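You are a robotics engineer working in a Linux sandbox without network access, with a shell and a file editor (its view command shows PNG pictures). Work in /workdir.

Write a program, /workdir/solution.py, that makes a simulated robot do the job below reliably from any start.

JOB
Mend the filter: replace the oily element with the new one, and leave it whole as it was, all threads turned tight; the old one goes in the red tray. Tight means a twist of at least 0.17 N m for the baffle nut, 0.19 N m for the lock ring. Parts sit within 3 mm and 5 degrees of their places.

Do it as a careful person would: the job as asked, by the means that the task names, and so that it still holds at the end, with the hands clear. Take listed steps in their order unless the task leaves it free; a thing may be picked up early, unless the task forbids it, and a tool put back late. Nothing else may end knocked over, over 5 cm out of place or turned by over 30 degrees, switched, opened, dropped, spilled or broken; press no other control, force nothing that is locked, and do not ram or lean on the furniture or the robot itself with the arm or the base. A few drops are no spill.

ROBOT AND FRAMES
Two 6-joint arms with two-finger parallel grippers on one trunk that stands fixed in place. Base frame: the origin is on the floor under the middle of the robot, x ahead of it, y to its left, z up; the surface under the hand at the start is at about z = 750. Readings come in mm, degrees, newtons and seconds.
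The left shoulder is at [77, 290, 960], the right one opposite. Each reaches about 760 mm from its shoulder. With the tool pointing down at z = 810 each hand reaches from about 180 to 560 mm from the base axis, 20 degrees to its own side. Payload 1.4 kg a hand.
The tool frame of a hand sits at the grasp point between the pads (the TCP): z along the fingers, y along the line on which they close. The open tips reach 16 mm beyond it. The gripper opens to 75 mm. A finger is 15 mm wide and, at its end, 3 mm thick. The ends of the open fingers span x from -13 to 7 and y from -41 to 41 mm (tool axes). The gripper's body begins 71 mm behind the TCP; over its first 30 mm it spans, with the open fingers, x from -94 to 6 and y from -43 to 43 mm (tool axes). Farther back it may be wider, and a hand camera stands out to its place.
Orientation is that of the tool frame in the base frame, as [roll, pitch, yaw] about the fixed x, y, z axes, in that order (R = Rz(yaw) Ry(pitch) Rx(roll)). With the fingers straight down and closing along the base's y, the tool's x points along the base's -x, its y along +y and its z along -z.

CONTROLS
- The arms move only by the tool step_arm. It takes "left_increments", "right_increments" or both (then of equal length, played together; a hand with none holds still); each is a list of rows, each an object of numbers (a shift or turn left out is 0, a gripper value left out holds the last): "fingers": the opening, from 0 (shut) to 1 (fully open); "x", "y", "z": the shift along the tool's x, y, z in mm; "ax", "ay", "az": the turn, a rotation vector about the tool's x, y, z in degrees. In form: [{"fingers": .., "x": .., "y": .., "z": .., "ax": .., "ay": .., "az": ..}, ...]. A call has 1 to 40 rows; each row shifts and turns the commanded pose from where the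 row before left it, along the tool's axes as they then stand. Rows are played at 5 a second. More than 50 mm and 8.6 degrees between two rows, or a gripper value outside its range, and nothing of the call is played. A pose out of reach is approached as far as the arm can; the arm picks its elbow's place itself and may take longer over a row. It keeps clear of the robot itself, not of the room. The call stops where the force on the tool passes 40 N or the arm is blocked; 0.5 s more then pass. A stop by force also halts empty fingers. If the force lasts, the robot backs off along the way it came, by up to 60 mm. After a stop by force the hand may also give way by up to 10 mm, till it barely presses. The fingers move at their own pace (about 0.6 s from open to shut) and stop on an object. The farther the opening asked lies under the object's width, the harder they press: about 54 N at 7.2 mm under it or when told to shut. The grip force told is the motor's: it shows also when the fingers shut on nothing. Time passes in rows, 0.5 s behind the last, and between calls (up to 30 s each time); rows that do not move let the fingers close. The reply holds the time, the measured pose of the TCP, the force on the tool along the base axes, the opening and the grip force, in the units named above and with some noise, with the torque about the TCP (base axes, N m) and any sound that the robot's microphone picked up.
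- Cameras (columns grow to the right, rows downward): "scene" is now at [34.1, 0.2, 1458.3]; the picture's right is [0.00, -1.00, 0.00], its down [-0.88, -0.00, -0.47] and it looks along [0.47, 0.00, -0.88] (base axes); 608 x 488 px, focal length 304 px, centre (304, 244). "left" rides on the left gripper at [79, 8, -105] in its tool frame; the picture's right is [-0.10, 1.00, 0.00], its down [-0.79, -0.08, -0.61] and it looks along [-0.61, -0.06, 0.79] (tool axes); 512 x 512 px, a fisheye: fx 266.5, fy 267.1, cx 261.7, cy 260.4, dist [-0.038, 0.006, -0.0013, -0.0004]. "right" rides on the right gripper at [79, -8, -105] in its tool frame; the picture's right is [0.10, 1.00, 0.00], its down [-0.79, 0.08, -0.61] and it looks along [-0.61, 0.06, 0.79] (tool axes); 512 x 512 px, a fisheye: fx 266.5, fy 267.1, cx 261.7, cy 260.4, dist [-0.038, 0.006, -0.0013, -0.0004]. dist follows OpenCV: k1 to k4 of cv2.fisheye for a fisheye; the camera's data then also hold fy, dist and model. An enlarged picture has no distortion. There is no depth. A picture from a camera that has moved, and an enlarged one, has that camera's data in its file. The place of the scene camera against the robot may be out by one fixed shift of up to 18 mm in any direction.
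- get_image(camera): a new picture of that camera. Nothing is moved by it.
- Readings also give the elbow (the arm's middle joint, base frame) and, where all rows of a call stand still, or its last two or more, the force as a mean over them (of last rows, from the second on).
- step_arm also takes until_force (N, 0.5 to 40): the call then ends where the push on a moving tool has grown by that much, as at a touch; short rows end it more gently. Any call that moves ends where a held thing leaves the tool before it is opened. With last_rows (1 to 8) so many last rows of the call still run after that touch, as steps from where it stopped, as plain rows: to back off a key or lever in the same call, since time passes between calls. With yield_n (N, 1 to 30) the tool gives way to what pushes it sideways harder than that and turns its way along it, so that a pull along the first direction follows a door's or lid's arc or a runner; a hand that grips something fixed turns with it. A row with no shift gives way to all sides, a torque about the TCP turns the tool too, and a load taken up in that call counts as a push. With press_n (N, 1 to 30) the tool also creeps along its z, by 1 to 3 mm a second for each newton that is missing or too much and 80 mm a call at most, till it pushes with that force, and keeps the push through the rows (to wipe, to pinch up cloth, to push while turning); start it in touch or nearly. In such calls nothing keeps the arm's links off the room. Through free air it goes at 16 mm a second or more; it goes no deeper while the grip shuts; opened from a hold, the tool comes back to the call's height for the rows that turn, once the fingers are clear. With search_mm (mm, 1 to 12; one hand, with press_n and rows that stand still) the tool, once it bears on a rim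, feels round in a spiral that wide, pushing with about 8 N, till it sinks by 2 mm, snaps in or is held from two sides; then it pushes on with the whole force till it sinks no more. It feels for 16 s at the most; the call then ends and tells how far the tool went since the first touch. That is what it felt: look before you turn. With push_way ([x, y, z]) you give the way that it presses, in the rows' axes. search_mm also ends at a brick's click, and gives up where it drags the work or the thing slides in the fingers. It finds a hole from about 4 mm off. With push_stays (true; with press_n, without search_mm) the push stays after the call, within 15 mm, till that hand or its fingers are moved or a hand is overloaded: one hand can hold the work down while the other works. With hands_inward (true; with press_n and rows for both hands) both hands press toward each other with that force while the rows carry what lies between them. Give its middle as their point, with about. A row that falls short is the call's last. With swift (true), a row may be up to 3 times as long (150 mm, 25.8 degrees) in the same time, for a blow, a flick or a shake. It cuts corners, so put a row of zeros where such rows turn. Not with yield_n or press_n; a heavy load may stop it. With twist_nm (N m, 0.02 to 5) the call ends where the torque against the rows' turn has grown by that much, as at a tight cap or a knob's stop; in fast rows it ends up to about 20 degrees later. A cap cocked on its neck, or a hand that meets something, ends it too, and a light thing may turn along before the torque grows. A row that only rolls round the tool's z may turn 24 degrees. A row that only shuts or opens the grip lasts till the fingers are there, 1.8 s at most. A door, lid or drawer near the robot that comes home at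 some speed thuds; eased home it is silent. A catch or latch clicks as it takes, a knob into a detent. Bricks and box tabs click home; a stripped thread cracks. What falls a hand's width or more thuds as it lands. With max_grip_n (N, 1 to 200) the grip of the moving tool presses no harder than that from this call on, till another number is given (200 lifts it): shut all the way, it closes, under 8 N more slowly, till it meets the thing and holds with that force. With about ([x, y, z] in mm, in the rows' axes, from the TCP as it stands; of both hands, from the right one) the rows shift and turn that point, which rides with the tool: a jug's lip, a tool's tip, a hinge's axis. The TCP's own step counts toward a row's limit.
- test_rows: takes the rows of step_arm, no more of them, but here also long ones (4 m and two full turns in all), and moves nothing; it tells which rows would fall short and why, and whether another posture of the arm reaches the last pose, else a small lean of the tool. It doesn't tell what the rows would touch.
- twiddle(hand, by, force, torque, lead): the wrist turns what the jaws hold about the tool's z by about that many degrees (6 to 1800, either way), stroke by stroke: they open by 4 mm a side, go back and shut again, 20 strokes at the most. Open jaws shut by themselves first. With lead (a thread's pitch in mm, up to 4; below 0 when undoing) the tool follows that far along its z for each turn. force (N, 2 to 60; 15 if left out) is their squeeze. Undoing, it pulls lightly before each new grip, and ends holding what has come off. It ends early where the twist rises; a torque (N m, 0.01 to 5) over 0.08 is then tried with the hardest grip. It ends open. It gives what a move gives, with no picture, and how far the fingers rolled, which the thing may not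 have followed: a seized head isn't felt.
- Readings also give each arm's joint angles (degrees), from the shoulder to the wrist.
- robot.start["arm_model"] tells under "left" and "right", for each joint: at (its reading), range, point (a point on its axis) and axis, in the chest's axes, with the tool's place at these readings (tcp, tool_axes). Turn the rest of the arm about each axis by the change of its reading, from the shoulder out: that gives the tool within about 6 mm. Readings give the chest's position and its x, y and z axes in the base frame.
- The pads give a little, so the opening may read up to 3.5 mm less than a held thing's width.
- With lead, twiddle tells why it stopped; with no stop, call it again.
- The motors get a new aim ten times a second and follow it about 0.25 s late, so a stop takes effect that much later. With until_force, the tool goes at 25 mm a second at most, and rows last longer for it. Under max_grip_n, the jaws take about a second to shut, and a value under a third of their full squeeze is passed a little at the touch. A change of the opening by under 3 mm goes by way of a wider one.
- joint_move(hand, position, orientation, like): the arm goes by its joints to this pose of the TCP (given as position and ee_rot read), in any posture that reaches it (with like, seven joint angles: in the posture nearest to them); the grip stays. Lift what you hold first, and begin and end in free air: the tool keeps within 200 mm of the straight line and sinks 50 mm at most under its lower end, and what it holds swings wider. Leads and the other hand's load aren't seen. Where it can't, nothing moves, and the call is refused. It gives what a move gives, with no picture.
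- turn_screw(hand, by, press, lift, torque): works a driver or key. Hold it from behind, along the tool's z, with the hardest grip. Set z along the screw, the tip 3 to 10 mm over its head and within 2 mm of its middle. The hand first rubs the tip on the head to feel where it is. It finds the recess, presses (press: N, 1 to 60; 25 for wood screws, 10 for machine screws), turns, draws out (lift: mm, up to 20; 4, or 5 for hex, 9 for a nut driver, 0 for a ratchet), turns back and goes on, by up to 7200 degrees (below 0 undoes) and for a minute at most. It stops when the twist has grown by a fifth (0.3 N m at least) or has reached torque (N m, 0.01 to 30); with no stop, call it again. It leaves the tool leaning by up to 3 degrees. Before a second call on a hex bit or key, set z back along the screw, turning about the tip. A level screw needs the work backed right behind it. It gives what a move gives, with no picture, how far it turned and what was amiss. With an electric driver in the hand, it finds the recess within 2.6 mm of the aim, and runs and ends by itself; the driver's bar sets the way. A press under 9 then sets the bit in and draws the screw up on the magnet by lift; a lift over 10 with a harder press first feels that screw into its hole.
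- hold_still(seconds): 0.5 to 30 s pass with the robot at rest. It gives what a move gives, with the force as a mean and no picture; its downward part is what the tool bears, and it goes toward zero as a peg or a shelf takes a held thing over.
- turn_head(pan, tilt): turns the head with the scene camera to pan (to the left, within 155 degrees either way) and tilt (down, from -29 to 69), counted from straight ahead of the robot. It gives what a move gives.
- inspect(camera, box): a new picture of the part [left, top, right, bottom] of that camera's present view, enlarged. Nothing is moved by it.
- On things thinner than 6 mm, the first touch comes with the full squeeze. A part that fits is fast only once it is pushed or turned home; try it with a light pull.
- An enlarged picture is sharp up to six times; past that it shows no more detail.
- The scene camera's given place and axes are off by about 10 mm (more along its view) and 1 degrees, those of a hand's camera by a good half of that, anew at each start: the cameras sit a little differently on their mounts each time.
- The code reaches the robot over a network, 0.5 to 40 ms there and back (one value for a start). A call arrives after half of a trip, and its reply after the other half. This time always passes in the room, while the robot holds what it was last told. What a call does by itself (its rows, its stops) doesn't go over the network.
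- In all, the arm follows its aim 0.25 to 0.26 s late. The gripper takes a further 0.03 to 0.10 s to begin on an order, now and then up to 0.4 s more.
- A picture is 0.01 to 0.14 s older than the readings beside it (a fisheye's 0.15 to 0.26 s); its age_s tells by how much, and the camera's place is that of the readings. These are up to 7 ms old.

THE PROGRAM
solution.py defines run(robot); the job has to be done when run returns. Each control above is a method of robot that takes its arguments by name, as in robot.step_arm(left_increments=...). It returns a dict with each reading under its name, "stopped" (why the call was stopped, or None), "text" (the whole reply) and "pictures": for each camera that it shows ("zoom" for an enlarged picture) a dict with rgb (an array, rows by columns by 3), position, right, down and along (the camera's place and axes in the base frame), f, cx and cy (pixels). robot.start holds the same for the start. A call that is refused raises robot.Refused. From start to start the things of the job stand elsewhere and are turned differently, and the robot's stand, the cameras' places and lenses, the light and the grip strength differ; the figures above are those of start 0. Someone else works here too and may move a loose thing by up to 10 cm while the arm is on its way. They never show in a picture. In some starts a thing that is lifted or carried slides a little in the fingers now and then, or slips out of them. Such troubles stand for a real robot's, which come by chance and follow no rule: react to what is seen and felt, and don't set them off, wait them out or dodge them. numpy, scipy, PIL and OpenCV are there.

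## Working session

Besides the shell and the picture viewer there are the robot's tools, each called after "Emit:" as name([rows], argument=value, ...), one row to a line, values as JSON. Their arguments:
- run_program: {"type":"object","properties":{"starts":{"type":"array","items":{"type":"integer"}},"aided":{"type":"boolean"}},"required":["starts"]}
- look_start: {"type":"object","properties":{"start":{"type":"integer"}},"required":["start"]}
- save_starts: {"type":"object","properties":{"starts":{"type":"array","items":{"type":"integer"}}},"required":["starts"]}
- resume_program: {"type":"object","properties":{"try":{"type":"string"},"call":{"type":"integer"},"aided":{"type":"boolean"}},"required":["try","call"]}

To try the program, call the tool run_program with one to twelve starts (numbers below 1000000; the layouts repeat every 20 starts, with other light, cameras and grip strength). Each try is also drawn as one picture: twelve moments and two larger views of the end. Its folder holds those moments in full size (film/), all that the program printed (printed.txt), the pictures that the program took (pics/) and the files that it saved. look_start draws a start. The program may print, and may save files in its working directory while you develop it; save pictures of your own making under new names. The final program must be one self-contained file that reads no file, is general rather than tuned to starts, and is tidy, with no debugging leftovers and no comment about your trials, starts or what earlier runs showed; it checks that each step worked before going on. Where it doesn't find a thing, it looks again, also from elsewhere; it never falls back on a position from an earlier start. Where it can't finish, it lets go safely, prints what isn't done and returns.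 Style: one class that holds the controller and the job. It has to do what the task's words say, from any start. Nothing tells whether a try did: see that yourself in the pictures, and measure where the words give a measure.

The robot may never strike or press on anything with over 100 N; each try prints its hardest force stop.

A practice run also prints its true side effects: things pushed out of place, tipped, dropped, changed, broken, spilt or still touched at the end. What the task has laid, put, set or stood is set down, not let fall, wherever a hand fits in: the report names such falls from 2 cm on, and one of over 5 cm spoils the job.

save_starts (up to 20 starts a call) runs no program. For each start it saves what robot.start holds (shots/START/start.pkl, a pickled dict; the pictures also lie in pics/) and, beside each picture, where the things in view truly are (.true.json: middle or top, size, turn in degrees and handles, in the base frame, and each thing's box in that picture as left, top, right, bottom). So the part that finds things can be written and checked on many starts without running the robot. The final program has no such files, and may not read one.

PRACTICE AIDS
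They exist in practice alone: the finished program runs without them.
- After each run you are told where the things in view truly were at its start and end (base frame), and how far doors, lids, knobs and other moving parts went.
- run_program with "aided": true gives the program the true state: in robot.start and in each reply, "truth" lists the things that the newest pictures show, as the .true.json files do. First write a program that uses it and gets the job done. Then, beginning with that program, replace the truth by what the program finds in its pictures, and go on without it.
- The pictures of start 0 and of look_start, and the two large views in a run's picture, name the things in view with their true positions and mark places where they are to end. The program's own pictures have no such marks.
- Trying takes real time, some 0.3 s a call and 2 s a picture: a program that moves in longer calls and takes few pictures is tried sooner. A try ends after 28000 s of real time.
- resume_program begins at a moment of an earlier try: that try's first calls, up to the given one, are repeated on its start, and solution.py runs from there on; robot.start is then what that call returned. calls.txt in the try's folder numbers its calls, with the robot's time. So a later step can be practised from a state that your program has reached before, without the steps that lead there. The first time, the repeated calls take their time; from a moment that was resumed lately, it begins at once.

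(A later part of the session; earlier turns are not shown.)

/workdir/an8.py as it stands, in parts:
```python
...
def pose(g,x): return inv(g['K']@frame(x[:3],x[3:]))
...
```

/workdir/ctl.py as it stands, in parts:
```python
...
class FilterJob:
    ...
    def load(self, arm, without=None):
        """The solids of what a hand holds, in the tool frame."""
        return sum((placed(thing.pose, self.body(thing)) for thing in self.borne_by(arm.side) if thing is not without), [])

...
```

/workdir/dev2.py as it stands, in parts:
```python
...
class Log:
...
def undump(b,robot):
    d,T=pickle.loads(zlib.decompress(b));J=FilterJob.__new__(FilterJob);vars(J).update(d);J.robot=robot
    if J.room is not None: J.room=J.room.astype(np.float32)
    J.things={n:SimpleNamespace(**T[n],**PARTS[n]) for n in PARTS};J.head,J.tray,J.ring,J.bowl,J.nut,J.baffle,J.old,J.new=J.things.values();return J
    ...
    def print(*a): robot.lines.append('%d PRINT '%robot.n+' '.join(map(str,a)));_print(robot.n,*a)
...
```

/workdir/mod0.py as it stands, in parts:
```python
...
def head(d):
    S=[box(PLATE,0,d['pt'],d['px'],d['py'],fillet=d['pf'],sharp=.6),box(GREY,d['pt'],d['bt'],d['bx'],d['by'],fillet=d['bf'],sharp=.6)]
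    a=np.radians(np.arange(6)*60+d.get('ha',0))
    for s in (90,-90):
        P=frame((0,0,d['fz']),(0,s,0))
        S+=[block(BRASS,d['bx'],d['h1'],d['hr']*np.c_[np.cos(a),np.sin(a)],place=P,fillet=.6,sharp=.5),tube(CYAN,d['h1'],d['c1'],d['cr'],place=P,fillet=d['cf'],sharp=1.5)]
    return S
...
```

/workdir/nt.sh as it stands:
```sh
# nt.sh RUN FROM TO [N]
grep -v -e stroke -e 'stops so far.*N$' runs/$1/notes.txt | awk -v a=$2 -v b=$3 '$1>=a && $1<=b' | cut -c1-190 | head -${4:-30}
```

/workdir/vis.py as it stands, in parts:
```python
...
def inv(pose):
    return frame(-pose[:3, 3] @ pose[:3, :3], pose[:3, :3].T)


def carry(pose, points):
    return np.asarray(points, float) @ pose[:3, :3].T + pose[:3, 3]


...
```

```bash
cd /workdir && md5sum solution.py && ls runs/036_start313 runs/036_start313/film && ls runs/036_start313/pics | wc -l && head -5 runs/036_start313/calls.txt && grep -n "inspect" runs/036_start313/calls.txt | sed -n 40,100p | cut -c1-110; ls runs/036_start313/pics | tail -30
```

```text
bd312502f486152a13f3f9163178d5d4  solution.py
runs/036_start313:
calls.txt
film
film.png
pics
printed.txt
solution.py

runs/036_start313/film:
00_0s.png
01_25s.png
02_80s.png
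03_121s.png
04_188s.png
05_261s.png
06_425s.png
07_586s.png
08_726s.png
09_851s.png
10_1055s.png
11_1186s.png
146
1 0.0 s test_rows
2 5.0 s step_arm
3 5.0 s test_rows
4 7.9 s step_arm
5 9.1 s turn_head
284:284 635.9 s inspect
291:291 649.9 s inspect
294:294 654.8 s inspect
297:297 658.0 s inspect
306:306 669.6 s inspect
310:310 675.8 s inspect
315:315 679.4 s inspect
320:320 682.8 s inspect
333:333 688.4 s inspect
339:339 697.7 s inspect
343:343 702.1 s inspect
346:346 705.5 s inspect
354:354 720.0 s inspect
358:358 723.9 s inspect
422:422 935.8 s inspect
448:448 964.0 s inspect
453:453 971.6 s inspect
467:467 998.5 s inspect
471:471 1001.9 s inspect
478:478 1016.1 s inspect
481:481 1021.2 s inspect
484:484 1024.5 s inspect
487:487 1027.7 s inspect
498:498 1046.9 s inspect
502:502 1050.8 s inspect
534:534 1154.9 s inspect
553:553 1176.3 s inspect
399_zoom.json
399_zoom.png
403_zoom.json
403_zoom.png
472_zoom.json
472_zoom.png
499_zoom.json
499_zoom.png
504_zoom.json
504_zoom.png
519_zoom.json
519_zoom.png
523_zoom.json
523_zoom.png
530_zoom.json
530_zoom.png
533_zoom.json
533_zoom.png
536_zoom.json
536_zoom.png
539_zoom.json
539_zoom.png
550_zoom.json
550_zoom.png
554_zoom.json
554_zoom.png
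588_zoom.json
588_zoom.png
608_zoom.json
608_zoom.png
```

View /workdir/runs/036_start313/film.png

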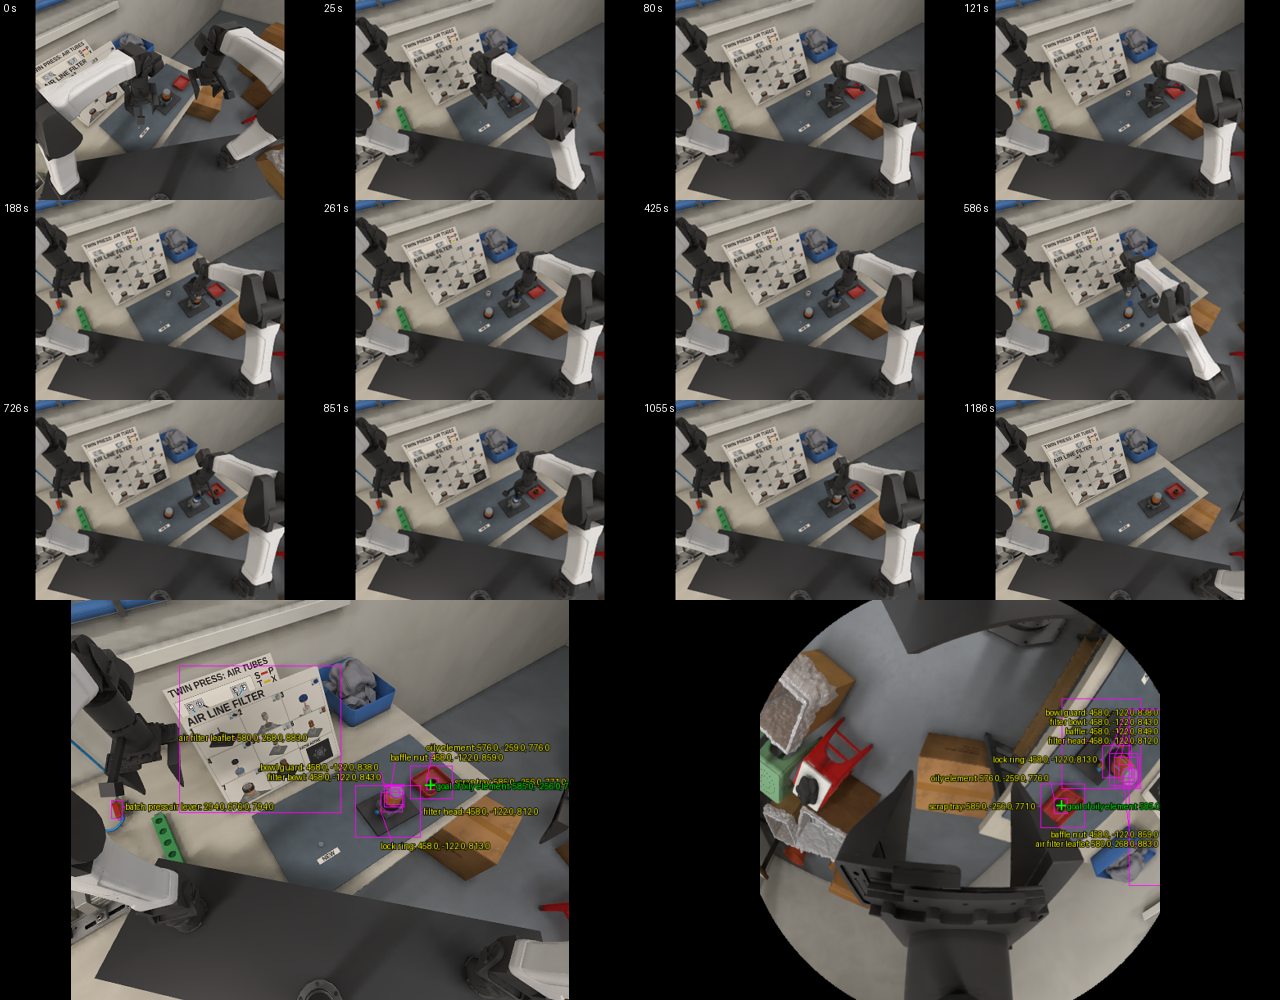

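```bash
cd /workdir && python3 - <<'EOF'
import glob,cv2,numpy as np
def sheet(files,name,cols,sz=300):
    ims=[]
    for f in files:
        m=cv2.imread(f);k=sz/max(m.shape[:2]);m=cv2.resize(m,None,fx=k,fy=k,interpolation=cv2.INTER_AREA)
        c=np.zeros((sz,sz,3),np.uint8);c[:m.shape[0],:m.shape[1]]=m[:sz,:sz]
        cv2.putText(c,f.split('/')[1][-3:]+' '+f.split('/')[-1][:3],(4,18),0,0.6,(0,255,255),2);ims.append(c)
    while len(ims)%cols: ims.append(0*ims[0])
    cv2.imwrite(name,np.vstack([np.hstack(ims[i:i+cols]) for i in range(0,len(ims),cols)]))
sheet([sorted(glob.glob(d+'/pics/*_zoom.png'))[-1] for d in sorted(glob.glob('runs/036_*'))],'v/end036.png',4)
for s in (313,322):
    print(s,[f.split('/')[-1][:3] for f in sorted(glob.glob('runs/036_start%d/pics/*_zoom.png'%s))])
    print([l.split()[0] for l in open('runs/036_start%d/calls.txt'%s) if 'inspect' in l])
EOF
```

```text
313 ['008', '010', '012', '014', '020', '023', '028', '032', '036', '040', '044', '048', '052', '106', '113', '123', '126', '134', '138', '217', '223', '232', '235', '243', '248', '254', '257', '265', '270', '280', '283', '286', '293', '298', '306', '309', '312', '316', '323', '327', '334', '338', '341', '350', '354', '359', '364', '378', '384', '388', '391', '399', '403', '472', '499', '504', '519', '523', '530', '533', '536', '539', '550', '554', '588', '608']
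['7', '9', '11', '13', '18', '21', '25', '28', '31', '34', '37', '40', '44', '84', '90', '98', '101', '108', '112', '180', '186', '194', '197', '204', '209', '215', '218', '225', '230', '239', '242', '245', '252', '256', '264', '267', '270', '273', '280', '284', '291', '294', '297', '306', '310', '315', '320', '333', '339', '343', '346', '354', '358', '422', '448', '453', '467', '471', '478', '481', '484', '487', '498', '502', '534', '553']
322 ['008', '010', '012', '014', '020', '023', '030', '036', '041', '047', '052', '056', '060', '114', '124', '131', '136', '143', '148', '228', '237', '243', '247', '255', '264', '275', '280', '287', '295', '302', '305', '308', '315', '345', '355', '360', '363', '366', '373', '381', '386', '392', '402', '410', '416', '419', '428', '433', '439', '444', '447', '455', '460', '528', '579', '585', '592', '597', '600', '603', '615', '619', '652', '675']
['7', '9', '11', '13', '18', '21', '27', '32', '36', '41', '45', '48', '52', '92', '101', '107', '111', '118', '122', '190', '199', '205', '209', '216', '225', '235', '240', '247', '255', '261', '264', '267', '274', '303', '313', '317', '320', '323', '330', '338', '343', '348', '358', '366', '372', '375', '383', '388', '394', '399', '402', '409', '414', '478', '527', '533', '540', '545', '548', '551', '562', '566', '598', '620']
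```

View /workdir/v/end036.png

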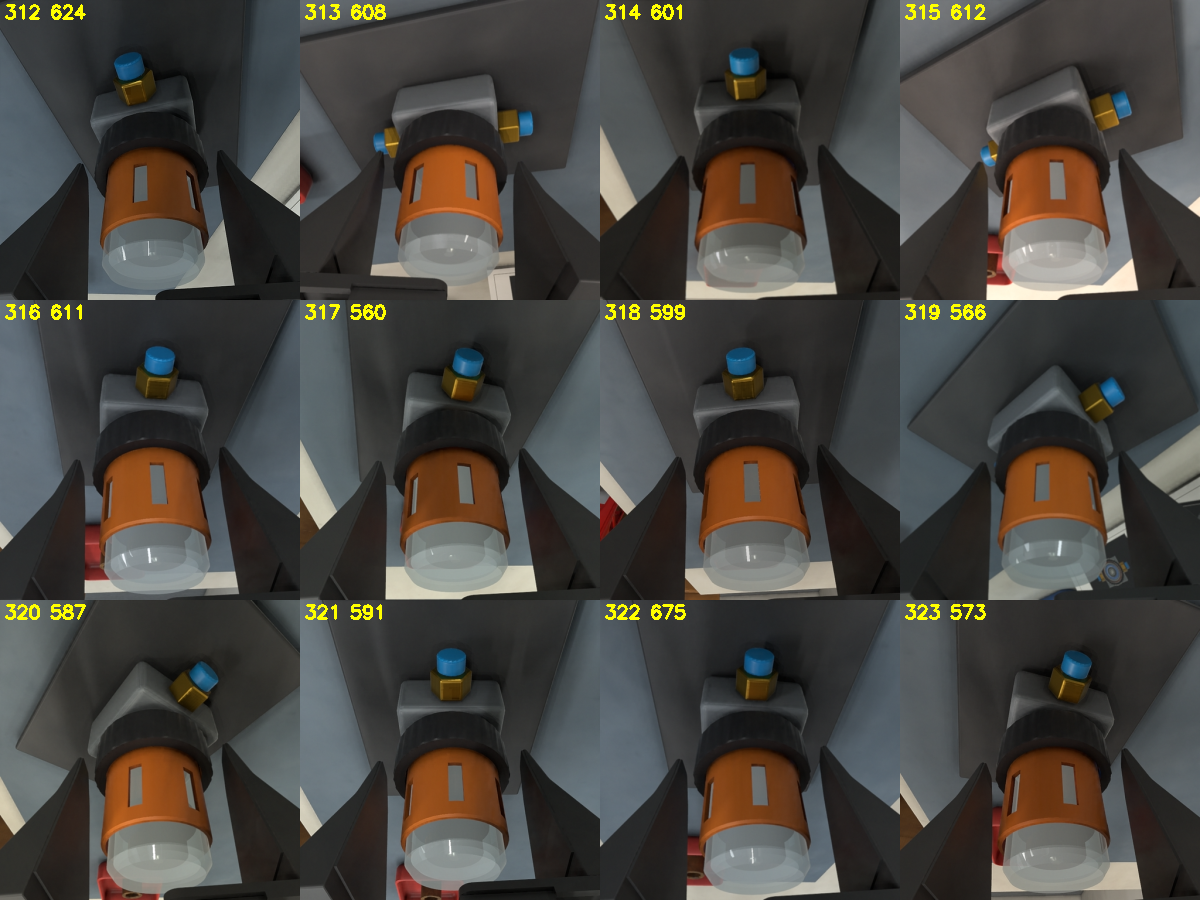

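```bash
cd /workdir && python3 - <<'EOF'
import glob,cv2,numpy as np
def sheet(files,name,cols,sz=250):
    ims=[]
    for f in files:
        m=cv2.imread(f);k=sz/max(m.shape[:2]);m=cv2.resize(m,None,fx=k,fy=k,interpolation=cv2.INTER_AREA)
        c=np.zeros((sz,sz,3),np.uint8);c[:m.shape[0],:m.shape[1]]=m[:sz,:sz]
        cv2.putText(c,f.split('/')[1][-3:]+' '+f.split('/')[-1][:3],(4,18),0,0.6,(0,255,255),2);ims.append(c)
    while len(ims)%cols: ims.append(0*ims[0])
    cv2.imwrite(name,np.vstack([np.hstack(ims[i:i+cols]) for i in range(0,len(ims),cols)]))
F=['runs/036_start313/pics/%s_zoom.png'%n for n in '235 350 354 359 364 378 504 519 523 530'.split()]+['runs/036_start322/pics/%s_zoom.png'%n for n in '275 280 381 386 392 402 410 416 419 428'.split()]
sheet(F,'v/retry036.png',5)
EOF
sed -n 448,480p runs/036_start313/calls.txt | cut -c1-100
```

```text
448 964.0 s inspect
449 966.3 s step_arm
450 969.7 s step_arm
451 970.6 s step_arm
452 971.6 s hold_still
453 971.6 s inspect
454 974.7 s step_arm
455 976.2 s step_arm
456 977.1 s step_arm
457 978.0 s step_arm
458 982.9 s step_arm
459 987.8 s step_arm
460 992.7 s step_arm
461 994.2 s step_arm
462 995.1 s step_arm
463 995.9 s joint_move
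464 996.6 s step_arm
465 997.5 s step_arm
466 998.5 s hold_still
467 998.5 s inspect
468 1000.2 s step_arm
469 1000.9 s step_arm
470 1001.9 s hold_still
471 1001.9 s inspect
472 1004.8 s step_arm
473 1009.7 s step_arm
474 1011.5 s step_arm
475 1013.1 s step_arm
476 1015.0 s step_arm
477 1016.1 s hold_still
478 1016.1 s inspect
479 1020.2 s step_arm
480 1021.2 s hold_still
```

View /workdir/v/retry036.png

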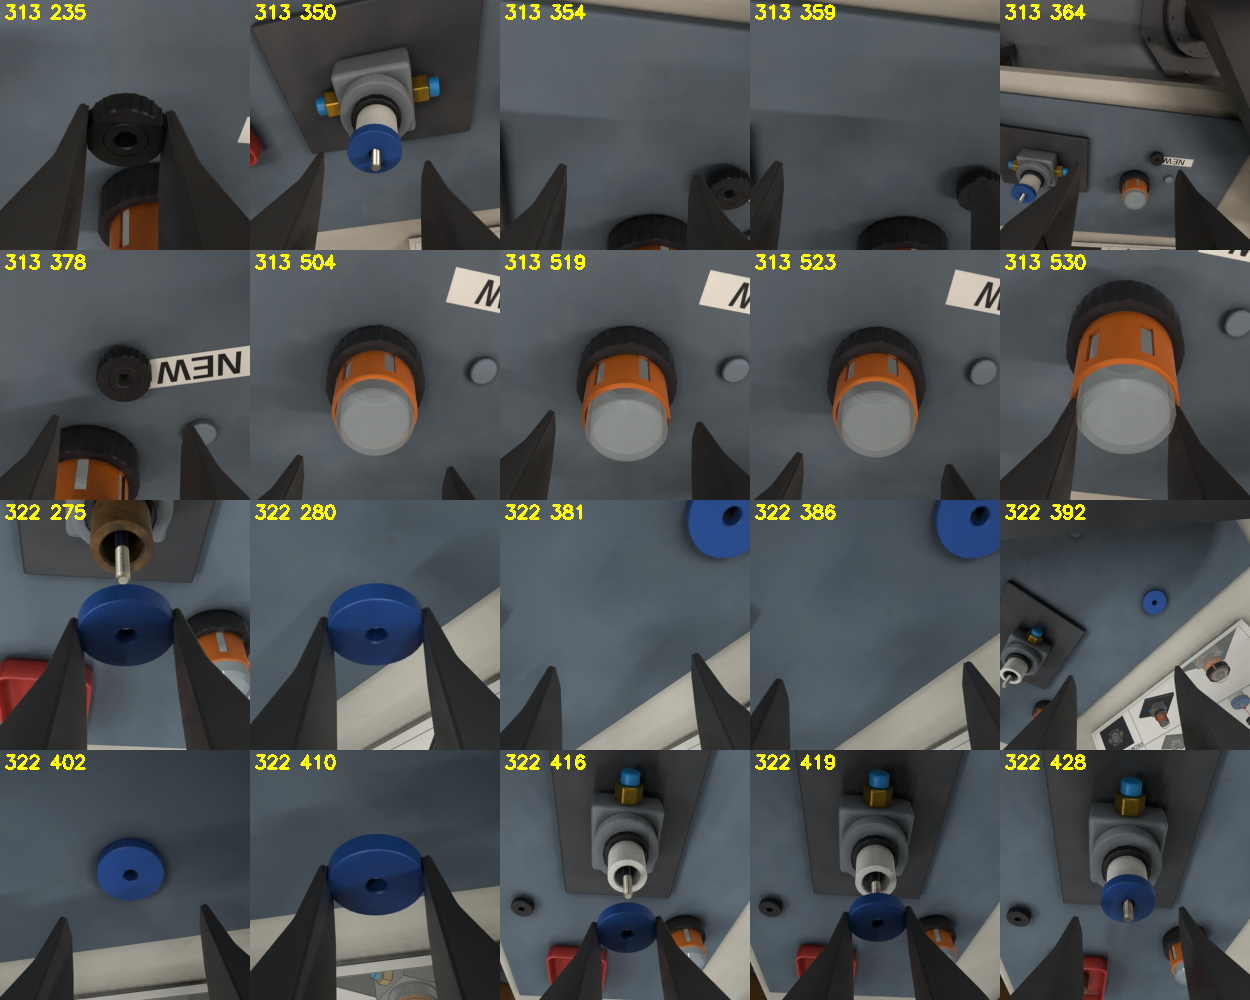

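Emit:
run_program(starts=[324,325,326,327,328,329,330,331])

```text
start 324: the program ran to its end; ended at 1258 s after 622 calls; force stops 0; side effects: none; picture: runs/037_start324/film.png
truly, at the start (base frame, mm): filter head middle [440.0, 68.0, 812.0], turned -52.0 degrees; new element middle [434.0, 261.0, 772.0], turned -135.0 degrees; filter bowl middle [440.0, 68.0, 843.0], turned -52.0 degrees; bowl guard middle [440.0, 68.0, 838.0], turned -52.0 degrees; baffle nut middle [440.0, 68.0, 859.0], turned -52.0 degrees; lock ring middle [440.0, 68.0, 813.0], turned -52.0 degrees; red tray top [587.0, -91.0, 763.0], turned -44.0 degrees; filter kit board middle [464.0, 99.0, 757.0], turned -44.0 degrees; scrap tray middle [587.0, -91.0, 771.0], turned -44.0 degrees; air filter leaflet middle [650.0, 339.0, 883.0], turned -45.0 degrees
truly, at the end (base frame, mm): filter head middle [440.0, 68.0, 812.0], turned -52.0 degrees; new element middle [440.0, 68.0, 832.0], turned -166.0 degrees; baffle middle [439.0, 68.0, 849.0], turned -69.0 degrees; filter bowl middle [440.0, 68.0, 843.0], turned -51.0 degrees; bowl guard middle [440.0, 68.0, 838.0], turned -51.0 degrees; baffle nut middle [440.0, 68.0, 859.0], turned 16.0 degrees; lock ring middle [440.0, 68.0, 813.0], turned 161.0 degrees; oily element middle [588.0, -90.0, 776.0], turned -49.0 degrees; red tray top [587.0, -91.0, 763.0], turned -44.0 degrees; batch press air lever middle [365.0, 746.0, 794.0], turned to 0.0 degrees (shut 90.0, open 0.0); air filter leaflet middle [650.0, 339.0, 883.0], turned -45.0 degrees; filter kit board middle [464.0, 99.0, 757.0], turned -44.0 degrees
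truly, parts that move: batch press air lever turns from 90 (shut) to 0 (open) degrees: 0 at the start, 0 to 0 on the way, 0 at the end; batch press trigger slides from 0 (shut) to 3 (open) mm: -0 at the start, -0 to -0 on the way, -0 at the end
Trying again: the baffle is not where it was.
The baffle nut is tight: 0.44 N m at the wrist.
The lock ring is tight: 0.70 N m at the wrist.
The filter has its new element and is closed tight; the oily one is in the red tray.

start 325: the program ran to its end; ended at 1165 s after 561 calls; force stops 0; side effects: none; picture: runs/037_start325/film.png
truly, at the start (base frame, mm): filter head middle [353.0, 146.0, 812.0], turned -54.0 degrees; new element middle [265.0, 288.0, 772.0], turned 54.0 degrees; baffle middle [353.0, 146.0, 849.0], turned -54.0 degrees; filter bowl middle [353.0, 146.0, 843.0], turned -54.0 degrees; bowl guard middle [353.0, 146.0, 838.0], turned -54.0 degrees; baffle nut middle [353.0, 146.0, 859.0], turned -54.0 degrees; lock ring middle [353.0, 146.0, 813.0], turned -54.0 degrees; red tray top [522.0, -96.0, 763.0], turned -43.0 degrees; air filter leaflet middle [580.0, 339.0, 883.0], turned -45.0 degrees; filter kit board middle [397.0, 92.0, 757.0], turned -43.0 degrees; scrap tray middle [522.0, -96.0, 771.0], turned -43.0 degrees
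truly, at the end (base frame, mm): filter head middle [353.0, 146.0, 812.0], turned -54.0 degrees; new element middle [353.0, 146.0, 832.0], turned 30.0 degrees; baffle middle [353.0, 146.0, 849.0], turned -55.0 degrees; filter bowl middle [353.0, 147.0, 843.0], turned -55.0 degrees; bowl guard middle [354.0, 146.0, 838.0], turned -56.0 degrees; baffle nut middle [353.0, 146.0, 859.0], turned 132.0 degrees; lock ring middle [353.0, 146.0, 813.0], turned 162.0 degrees; oily element middle [520.0, -94.0, 776.0], turned -62.0 degrees; red tray top [522.0, -96.0, 763.0], turned -43.0 degrees; air filter leaflet middle [580.0, 339.0, 883.0], turned -45.0 degrees; batch press air lever middle [294.0, 746.0, 794.0], turned to 0.0 degrees (shut 90.0, open 0.0); filter kit board middle [397.0, 92.0, 757.0], turned -43.0 degrees
truly, parts that move: batch press air lever turns from 90 (shut) to 0 (open) degrees: 0 at the start, 0 to 0 on the way, 0 at the end
The baffle nut is tight: 0.43 N m at the wrist.
The lock ring is tight: 0.57 N m at the wrist.
The filter has its new element and is closed tight; the oily one is in the red tray.

start 326: the program ran to its end; ended at 1134 s after 538 calls; force stops 0; side effects: none; picture: runs/037_start326/film.png
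truly, at the start (base frame, mm): filter head middle [445.0, 95.0, 812.0], turned -13.0 degrees; new element middle [395.0, 264.0, 772.0], turned -36.0 degrees; filter bowl middle [445.0, 95.0, 843.0], turned -13.0 degrees; bowl guard middle [445.0, 95.0, 838.0], turned -13.0 degrees; baffle nut middle [445.0, 95.0, 859.0], turned -13.0 degrees; lock ring middle [445.0, 95.0, 813.0], turned -13.0 degrees; red tray top [545.0, -49.0, 763.0], turned -45.0 degrees; filter kit board middle [424.0, 141.0, 757.0], turned -45.0 degrees; air filter leaflet middle [565.0, 400.0, 883.0], turned -44.0 degrees; scrap tray middle [545.0, -49.0, 771.0], turned -45.0 degrees
truly, at the end (base frame, mm): filter head middle [446.0, 95.0, 812.0], turned -13.0 degrees; new element middle [446.0, 95.0, 832.0], turned -59.0 degrees; baffle middle [446.0, 94.0, 849.0], turned -14.0 degrees; filter bowl middle [446.0, 95.0, 843.0], turned -13.0 degrees; bowl guard middle [446.0, 95.0, 838.0], turned -13.0 degrees; baffle nut middle [446.0, 95.0, 859.0], turned 144.0 degrees; lock ring middle [446.0, 95.0, 813.0], turned -154.0 degrees; oily element middle [550.0, -50.0, 776.0], turned 5.0 degrees; red tray top [545.0, -49.0, 763.0], turned -45.0 degrees; air filter leaflet middle [565.0, 400.0, 883.0], turned -44.0 degrees; filter kit board middle [424.0, 141.0, 757.0], turned -45.0 degrees
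The baffle nut is tight: 0.42 N m at the wrist.
The lock ring is tight: 0.43 N m at the wrist.
The filter has its new element and is closed tight; the oily one is in the red tray.

start 327: the program ran to its end; ended at 1137 s after 521 calls; force stops 0; side effects: none; picture: runs/037_start327/film.png
truly, at the start (base frame, mm): filter head middle [409.0, -25.0, 812.0], turned -64.0 degrees; new element middle [316.0, 165.0, 772.0], turned 15.0 degrees; filter bowl middle [409.0, -25.0, 843.0], turned -64.0 degrees; bowl guard middle [409.0, -25.0, 838.0], turned -64.0 degrees; baffle nut middle [409.0, -25.0, 859.0], turned -64.0 degrees; lock ring middle [409.0, -25.0, 813.0], turned -64.0 degrees; red tray top [550.0, -205.0, 763.0], turned -45.0 degrees; filter kit board middle [430.0, -14.0, 757.0], turned -45.0 degrees; scrap tray middle [550.0, -205.0, 771.0], turned -45.0 degrees; air filter leaflet middle [544.0, 304.0, 883.0], turned -45.0 degrees
truly, at the end (base frame, mm): filter head middle [409.0, -25.0, 812.0], turned -64.0 degrees; new element middle [409.0, -26.0, 832.0], turned -9.0 degrees; baffle middle [409.0, -26.0, 849.0], turned -66.0 degrees; filter bowl middle [409.0, -25.0, 843.0], turned -62.0 degrees; bowl guard middle [409.0, -25.0, 838.0], turned -62.0 degrees; baffle nut middle [409.0, -25.0, 859.0], turned 132.0 degrees; lock ring middle [409.0, -25.0, 813.0], turned 156.0 degrees; oily element middle [549.0, -201.0, 776.0], turned -67.0 degrees; red tray top [551.0, -205.0, 763.0], turned -45.0 degrees; air filter leaflet middle [544.0, 304.0, 883.0], turned -45.0 degrees; batch press air lever middle [258.0, 711.0, 794.0], turned to 0.0 degrees (shut 90.0, open 0.0); scrap tray middle [551.0, -205.0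, 771.0], turned -45.0 degrees; piping chart middle [664.0, 466.0, 867.0], turned -45.0 degrees
truly, parts that move: batch press air lever turns from 90 (shut) to 0 (open) degrees: 0 at the start, 0 to 0 on the way, 0 at the end
The baffle nut is tight: 0.45 N m at the wrist.
The lock ring is tight: 0.42 N m at the wrist.
The filter has its new element and is closed tight; the oily one is in the red tray.

start 328: the program ran to its end; ended at 1177 s after 549 calls; force stops 0; side effects: none; picture: runs/037_start328/film.png
truly, at the start (base frame, mm): filter head middle [373.0, 85.0, 812.0], turned -38.0 degrees; new element middle [258.0, 284.0, 772.0], turned 116.0 degrees; baffle middle [373.0, 85.0, 849.0], turned -38.0 degrees; filter bowl middle [373.0, 85.0, 843.0], turned -38.0 degrees; bowl guard middle [373.0, 85.0, 838.0], turned -38.0 degrees; baffle nut middle [373.0, 85.0, 859.0], turned -38.0 degrees; lock ring middle [373.0, 85.0, 813.0], turned -38.0 degrees; red tray top [505.0, -101.0, 763.0], turned -45.0 degrees; filter kit board middle [384.0, 89.0, 757.0], turned -45.0 degrees; scrap tray middle [505.0, -101.0, 771.0], turned -45.0 degrees; air filter leaflet middle [544.0, 375.0, 883.0], turned -45.0 degrees
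truly, at the end (base frame, mm): filter head middle [374.0, 84.0, 812.0], turned -38.0 degrees; new element middle [374.0, 84.0, 832.0], turned 102.0 degrees; baffle middle [374.0, 84.0, 849.0], turned -38.0 degrees; filter bowl middle [374.0, 85.0, 843.0], turned -38.0 degrees; bowl guard middle [374.0, 84.0, 838.0], turned -37.0 degrees; baffle nut middle [374.0, 84.0, 859.0], turned 137.0 degrees; lock ring middle [374.0, 84.0, 813.0], turned -180.0 degrees; oily element middle [506.0, -99.0, 776.0], turned -39.0 degrees; red tray top [505.0, -102.0, 763.0], turned -45.0 degrees; air filter leaflet middle [544.0, 375.0, 883.0], turned -45.0 degrees; filter kit board middle [384.0, 89.0, 757.0], turned -45.0 degrees; batch press air lever middle [258.0, 782.0, 794.0], turned to 0.0 degrees (shut 90.0, open 0.0); piping chart middle [664.0, 536.0, 867.0], turned -45.0 degrees
truly, parts that move: batch press air lever turns from 90 (shut) to 0 (open) degrees: 0 at the start, 0 to 0 on the way, 0 at the end
The baffle nut is tight: 0.43 N m at the wrist.
The lock ring is tight: 0.43 N m at the wrist.
The filter has its new element and is closed tight; the oily one is in the red tray.

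start 329: the program ran to its end; ended at 1235 s after 566 calls; force stops 0; side effects: none; picture: runs/037_start329/film.png
truly, at the start (base frame, mm): filter head middle [488.0, 50.0, 812.0], turned 2.0 degrees; new element middle [420.0, 181.0, 772.0], turned 89.0 degrees; filter bowl middle [488.0, 50.0, 843.0], turned 2.0 degrees; bowl guard middle [488.0, 50.0, 838.0], turned 2.0 degrees; baffle nut middle [488.0, 50.0, 859.0], turned 2.0 degrees; lock ring middle [488.0, 50.0, 813.0], turned 2.0 degrees; red tray top [630.0, -161.0, 763.0], turned -45.0 degrees; filter kit board middle [510.0, 30.0, 757.0], turned -45.0 degrees; scrap tray middle [630.0, -161.0, 771.0], turned -45.0 degrees; air filter leaflet middle [686.0, 304.0, 883.0], turned -45.0 degrees
truly, at the end (base frame, mm): filter head middle [489.0, 50.0, 812.0], turned 2.0 degrees; new element middle [489.0, 49.0, 832.0], turned 75.0 degrees; baffle middle [489.0, 50.0, 849.0], turned 2.0 degrees; filter bowl middle [489.0, 50.0, 843.0], turned 3.0 degrees; bowl guard middle [489.0, 50.0, 838.0], turned 3.0 degrees; baffle nut middle [489.0, 50.0, 859.0], turned 169.0 degrees; lock ring middle [489.0, 50.0, 813.0], turned -147.0 degrees; oily element middle [632.0, -154.0, 776.0], turned 1.0 degrees; red tray top [630.0, -161.0, 763.0], turned -45.0 degrees; batch press air lever middle [400.0, 711.0, 794.0], turned to 0.0 degrees (shut 90.0, open 0.0)
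truly, parts that move: batch press air lever turns from 90 (shut) to 0 (open) degrees: 0 at the start, 0 to 0 on the way, 0 at the end
The baffle nut is tight: 0.43 N m at the wrist.
The lock ring is tight: 0.55 N m at the wrist.
The filter has its new element and is closed tight; the oily one is in the red tray.

start 330: the program ran to its end; ended at 1174 s after 586 calls; force stops 0; side effects: none; picture: runs/037_start330/film.png
truly, at the start (base frame, mm): filter head middle [354.0, 40.0, 812.0], turned -47.0 degrees; new element middle [224.0, 228.0, 772.0], turned 149.0 degrees; baffle middle [354.0, 40.0, 849.0], turned -47.0 degrees; filter bowl middle [354.0, 40.0, 843.0], turned -47.0 degrees; bowl guard middle [354.0, 40.0, 838.0], turned -47.0 degrees; baffle nut middle [354.0, 40.0, 859.0], turned -47.0 degrees; lock ring middle [354.0, 40.0, 813.0], turned -47.0 degrees; red tray top [497.0, -159.0, 763.0], turned -44.0 degrees; filter kit board middle [373.0, 30.0, 757.0], turned -44.0 degrees; scrap tray middle [497.0, -159.0, 771.0], turned -44.0 degrees; air filter leaflet middle [522.0, 288.0, 883.0], turned -46.0 degrees
truly, at the end (base frame, mm): filter head middle [354.0, 39.0, 812.0], turned -47.0 degrees; new element middle [354.0, 40.0, 832.0], turned 149.0 degrees; baffle middle [355.0, 39.0, 849.0], turned -54.0 degrees; filter bowl middle [354.0, 39.0, 843.0], turned -48.0 degrees; bowl guard middle [354.0, 39.0, 838.0], turned -48.0 degrees; baffle nut middle [354.0, 39.0, 859.0], turned 47.0 degrees; lock ring middle [354.0, 39.0, 813.0], turned 164.0 degrees; oily element middle [499.0, -157.0, 776.0], turned -53.0 degrees; red tray top [497.0, -159.0, 763.0], turned -44.0 degrees; air filter leaflet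 middle [522.0, 288.0, 883.0], turned -46.0 degrees; batch press air lever middle [258.0, 711.0, 794.0], turned to 0.0 degrees (shut 90.0, open 0.0); scrap tray middle [497.0, -159.0, 771.0], turned -44.0 degrees; piping chart middle [664.0, 466.0, 867.0], turned -45.0 degrees
truly, parts that move: batch press air lever turns from 90 (shut) to 0 (open) degrees: 0 at the start, 0 to 0 on the way, 0 at the end
The baffle nut is tight: 0.44 N m at the wrist.
The lock ring is tight: 0.53 N m at the wrist.
The filter has its new element and is closed tight; the oily one is in the red tray.

start 331: the program ran to its end; ended at 705 s after 708 calls; force stops 0; side effects: none; picture: runs/037_start331/film.png
truly, at the start (base frame, mm): filter head middle [372.0, 254.0, 812.0], turned -21.0 degrees; new element middle [202.0, 387.0, 772.0], turned 72.0 degrees; baffle middle [372.0, 254.0, 849.0], turned -21.0 degrees; filter bowl middle [372.0, 254.0, 843.0], turned -21.0 degrees; bowl guard middle [372.0, 254.0, 838.0], turned -21.0 degrees; baffle nut middle [372.0, 254.0, 859.0], turned -21.0 degrees; lock ring middle [372.0, 254.0, 813.0], turned -21.0 degrees; red tray top [483.0, 5.0, 763.0], turned -43.0 degrees; air filter leaflet middle [544.0, 445.0, 883.0], turned -45.0 degrees; filter kit board middle [357.0, 193.0, 757.0], turned -43.0 degrees; scrap tray middle [483.0, 5.0, 771.0], turned -43.0 degrees
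truly, at the end (base frame, mm): filter head middle [372.0, 254.0, 812.0], turned -21.0 degrees; new element middle [202.0, 387.0, 772.0], turned 72.0 degrees; baffle middle [269.0, 150.0, 763.0], turned -53.0 degrees; filter bowl middle [335.0, 84.0, 789.0], turned -50.0 degrees; bowl guard middle [335.0, 85.0, 784.0], turned -50.0 degrees; baffle nut middle [293.0, 389.0, 765.0], turned -127.0 degrees; lock ring middle [335.0, 84.0, 769.0], turned 165.0 degrees; oily element middle [487.0, 7.0, 776.0], turned -122.0 degrees; red tray top [483.0, 5.0, 763.0], turned -43.0 degrees; air filter leaflet middle [544.0, 445.0, 883.0], turned -45.0 degrees; filter kit board middle [357.0, 193.0, 757.0], turned -43.0 degrees
Trying again: the new element is not where it was.
Trying again: the new element is not where it was.
Trying again: the new element is not where it was.
Trying again: the new element is not where it was.
Trying again: the new element is not where it was.
Trying again: the new element is not where it was.
Trying again: the new element is not where it was.
Trying again: the new element is not where it was.
Trying again: the new element is not where it was.
Trying again: the new element is not where it was.
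Trying again: the new element is not where it was.
Trying again: the new element is not where it was.
Stopped: the new element could not be brought to its place. Not done: put in the new element; put the baffle back; put the baffle nut back; tighten the baffle nut; put back the bowl with its guard and ring; tighten the lock ring.
```

```bash
cd /workdir && cat > sheet.py <<'EOF'
import glob,cv2,numpy as np
def sheet(files,name,cols,sz=250):
    ims=[]
    for f in files:
        m=cv2.imread(f);k=sz/max(m.shape[:2]);m=cv2.resize(m,None,fx=k,fy=k,interpolation=cv2.INTER_AREA)
        c=np.zeros((sz,sz,3),np.uint8);c[:m.shape[0],:m.shape[1]]=m[:sz,:sz]
        cv2.putText(c,f.split('/')[1][-3:]+' '+f.split('/')[-1][:3],(4,18),0,0.6,(0,255,255),2);ims.append(c)
    while len(ims)%cols: ims.append(0*ims[0])
    cv2.imwrite(name,np.vstack([np.hstack(ims[i:i+cols]) for i in range(0,len(ims),cols)]))
EOF
python3 - <<'EOF'
from sheet import *
F=sorted(glob.glob('runs/037_start331/pics/*_zoom.png'));print(len(F),[f.split('/')[-1][:3] for f in F])
print([l.split()[0] for l in open('runs/037_start331/calls.txt') if 'inspect' in l])
sheet(F[-42:-22],'v/f331.png',5)
EOF
sh nt.sh 034_start311 270 330 20
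```

```text
67 ['008', '010', '012', '014', '021', '024', '029', '033', '037', '043', '048', '052', '056', '111', '118', '125', '128', '136', '140', '220', '227', '233', '238', '246', '253', '261', '266', '273', '279', '286', '289', '292', '300', '328', '332', '338', '366', '370', '376', '405', '409', '415', '443', '447', '453', '481', '486', '492', '520', '524', '530', '558', '562', '568', '597', '601', '607', '635', '639', '645', '673', '677', '683', '712', '716', '722', '750']
['7', '9', '11', '13', '19', '22', '26', '29', '32', '37', '41', '44', '48', '88', '94', '100', '103', '110', '114', '182', '189', '195', '200', '207', '214', '221', '226', '233', '239', '245', '248', '251', '258', '286', '290', '296', '324', '328', '334', '362', '366', '372', '400', '404', '410', '438', '442', '448', '476', '480', '486', '514', '518', '524', '552', '556', '562', '590', '594', '600', '628', '632', '638', '666', '670', '676', '704']
287 574s stands new element [211.6 397.  760. ][0.4 0.8 1.2] 0.86
291 584s grip new element [1.3 0.2 0.2][-0.1  0.2 -0.2] 26.80
295 589s held new element [ 0.4 -0.4  0.2][-0.7 -1.  -0. ] 0.62
299 594s filter left [0.9 0.4 0.2][0.  0.  0.2] 0.91
299 594s held new element [-0.8  0.3 -0. ][ 1.   1.4 -0. ] 0.83
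302 597s filter left [-0.1 -0.2 -0.2][0.  0.  0.1] 0.91
302 597s held new element [ 0. -0.  0.][ 0.1 -0.  -0. ] 0.78
305 602s filter left [ 0.2  0.1 -0.2][-0.   0.   0.1] 0.93
305 602s held new element [0.1 0.1 0.1][ 0.4 -0.1 -0. ] 0.79
306 605s lower new element [-0.4 -0.2 59.1][   0.2   -0.2 -172.9] 57.50 [0.8, -1.2, 3.3]
312 611s filter left [0.2 0.5 0.8][0.  0.  0.1] 0.87
312 611s level new element [ 0.  -0.1 60.3][ 0.9  0.6 -0. ] 0.87
312 611s STEP put the baffle back
316 616s stands baffle [455.9 135.6 759.5][-0.  0. -0.] 0.91
318 621s grip baffle [0.6 0.2 0.1][ 0.1 -0.   0.1] 32.10
322 626s held baffle [ 0.2 -0.1 -0.1][-0.2 -0.1  0. ] 0.86
325 630s filter left [-1.3 -0.6 -0.1][0. 0. 0.] 0.91
325 630s held baffle [-0.  -0.  -0.1][-0.1  0.1  0. ] 0.91
328 633s filter left [ 0.   0.1 -0.3][0.  0.  0.1] 0.91
328 633s held baffle [ 0. -0. -0.][0. 0. 0.] 0.91
```

View /workdir/v/f331.png

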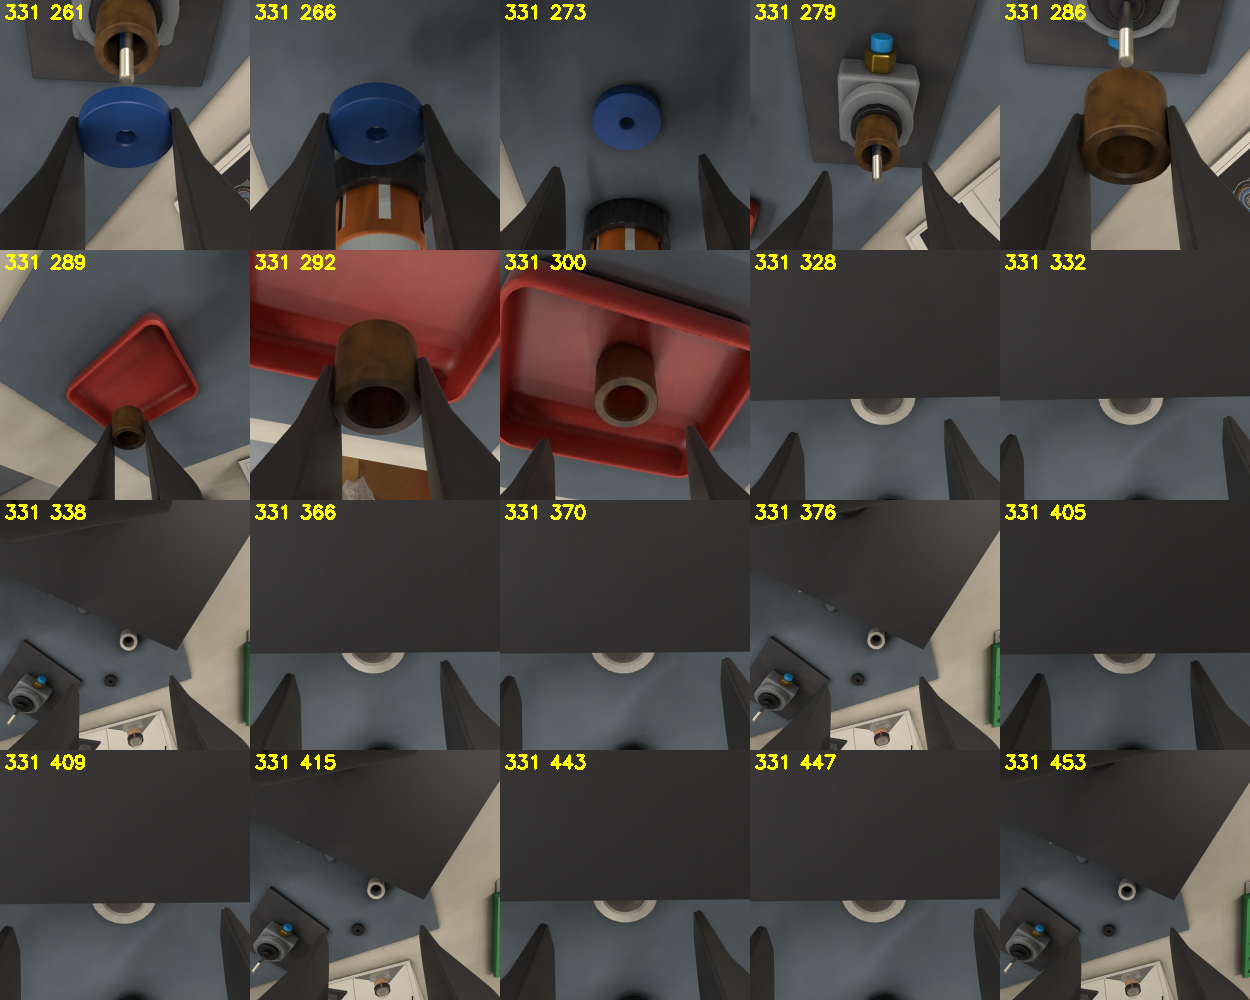

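```bash
cd /workdir && for n in 300 328 332 338 366; do python3 -c "
import json;d=json.load(open('runs/037_start331/pics/${n}_zoom.json'));print({k:d[k] for k in d if k in('position','along','right','down','f','cx','cy')})"; done; sed -n 258,297p runs/037_start331/calls.txt | awk '{printf "%s:%s ",$1,$4}'; echo; grep -n "BODY_\|is_hidden" *.py | grep -v "^solution\|^p[0-9]\|^an\|old"; python3 - <<'EOF'
exec(open('/workdir/off2.py').read())
for d in sorted(glob.glob('runs/034_*')):
    S=pickle.load(open(d+'/states.pkl','rb'));n=sorted(S)[1]
    J=undump(S[n][1],None);a=J.worker
    L=open(d+'/notes.txt').read().split('\n')
    print(d,a.side,'head',J.head.pose[:3,3].round(1),'in arm frame',carry(inv(a.base),J.head.pose[:3,3]).round(1),'new',J.new.pose[:3,3].round(1),carry(inv(a.base),J.new.pose[:3,3]).round(1))
EOF
```

```text
{'position': [541.7, 83.1, 922.7], 'right': [0.8231, -0.565, 0.0562], 'down': [-0.4163, -0.5333, 0.7365], 'along': [-0.3861, -0.6296, -0.6741], 'f': 753.2, 'cx': 265.3, 'cy': 438.7}
{'position': [122.2, 399.5, 939.0], 'right': [0.1674, 0.9857, 0.0191], 'down': [0.7867, -0.1452, 0.6], 'along': [0.5941, -0.0855, -0.7998], 'f': 800.8, 'cx': 274.8, 'cy': 430.6}
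{'position': [122.2, 399.2, 938.9], 'right': [0.1692, 0.9854, 0.017], 'down': [0.7866, -0.1454, 0.6002], 'along': [0.5938, -0.0882, -0.7998], 'f': 801.5, 'cx': 271.0, 'cy': 430.5}
{'position': [101.6, 353.6, 1062.3], 'right': [-0.2616, 0.9648, 0.0276], 'down': [0.7698, 0.1912, 0.609], 'along': [0.5823, 0.1805, -0.7927], 'f': 362.7, 'cx': 262.7, 'cy': 399.6}
{'position': [121.0, 401.4, 936.4], 'right': [0.165, 0.9862, 0.0145], 'down': [0.7891, -0.1408, 0.5979], 'along': [0.5917, -0.0872, -0.8014], 'f': 807.2, 'cx': 267.2, 'cy': 413.4}
258:inspect 259:test_rows 260:test_rows 261:test_rows 262:test_rows 263:test_rows 264:test_rows 265:test_rows 266:test_rows 267:test_rows 268:test_rows 269:test_rows 270:test_rows 271:test_rows 272:test_rows 273:test_rows 274:test_rows 275:test_rows 276:test_rows 277:test_rows 278:test_rows 279:test_rows 280:test_rows 281:test_rows 282:test_rows 283:step_arm 284:step_arm 285:hold_still 286:inspect 287:joint_move 288:step_arm 289:hold_still 290:inspect 291:test_rows 292:test_rows 293:test_rows 294:step_arm 295:hold_still 296:inspect 297:test_rows 
ctl.py:56:BODY_FRONT, BODY_TOP = 180, 875  # the plate that bears the arms lies within this x and z
ctl.py:101:def is_hidden(camera, point):
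ctl.py:104:    return eye[0] < BODY_FRONT - 10 and np.interp(BODY_FRONT - 10, (eye[0], point[0]), (eye[2], point[2])) < BODY_TOP
ctl.py:359:        if all(carry(pose, outline)[:, 0].min() > BODY_FRONT for pose in poses):
ctl.py:444:        cost += 2 * np.maximum(BODY_FRONT + 120 - MAP[..., 0], 0)
see.py:100:            if not is_hidden(pose @ arm.mount, point) and self.clearance(fingers(75), [pose]) > 15 and self.reaches(arm, [pose]):
see.py:211:        hidden = is_hidden(stand @ arm.mount, expected[:3, 3] - (thing.radius, 0, 0))
see.py:213:            self.travel(arm, frame((BODY_FRONT - (stand @ arm.mount)[0, 3], 0, 0)) @ stand)
runs/034_start300 left head [364.2  68.  759. ] in arm frame [377.7  56.  752. ] new [477.1 143.5 759. ] [490.4 131.5 750.9]
runs/034_start301 left head [360.8  68.8 759. ] in arm frame [359.4  67.7 752.3] new [354.5 219.  759. ] [353.4 217.9 751.3]
runs/034_start302 left head [315.1 141.8 759. ] in arm frame [313.3 146.4 757.8] new [211.3 256.2 759. ] [209.5 260.9 758.1]
runs/034_start303 left head [446.2  72.7 759. ] in arm frame [424.1  48.  753.1] new [365.7 256.3 759. ] [343.3 231.5 753. ]
runs/034_start304 left head [440.3  76.3 759. ] in arm frame [441.6  68.8 751.5] new [435.3 274.  759. ] [436.2 266.5 751.5]
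runs/034_start305 left head [350.6 144.7 759. ] in arm frame [357.4 136.9 754.9] new [259.8 290.6 759. ] [266.4 282.7 754.9]
runs/034_start306 left head [449.5 104.9 759. ] in arm frame [444.2  99.7 750.6] new [397.2 272.4 759. ] [391.9 267.1 749.9]
runs/034_start307 right head [407.2 -31.1 759. ] in arm frame [413.2 -41.7 749.8] new [312.4 163.5 759. ] [317.8 152.7 750.8]
runs/034_start308 left head [389.7  94.2 759. ] in arm frame [382.3  84.9 752.6] new [272.  296.9 759. ] [264.7 287.7 751.8]
runs/034_start309 left head [510.3  54.6 759. ] in arm frame [489.5  33.8 759.8] new [436.7 189.7 759. ] [415.8 168.9 757. ]
runs/034_start310 left head [340.4  41.9 759. ] in arm frame [374.2  34.5 748.2] new [208.5 234.3 759. ] [242.4 227.  748.4]
runs/034_start311 left head [384.5 263.4 759. ] in arm frame [370.3 247.5 754.5] new [212.3 394.5 759. ] [198.2 378.7 755.2]
```

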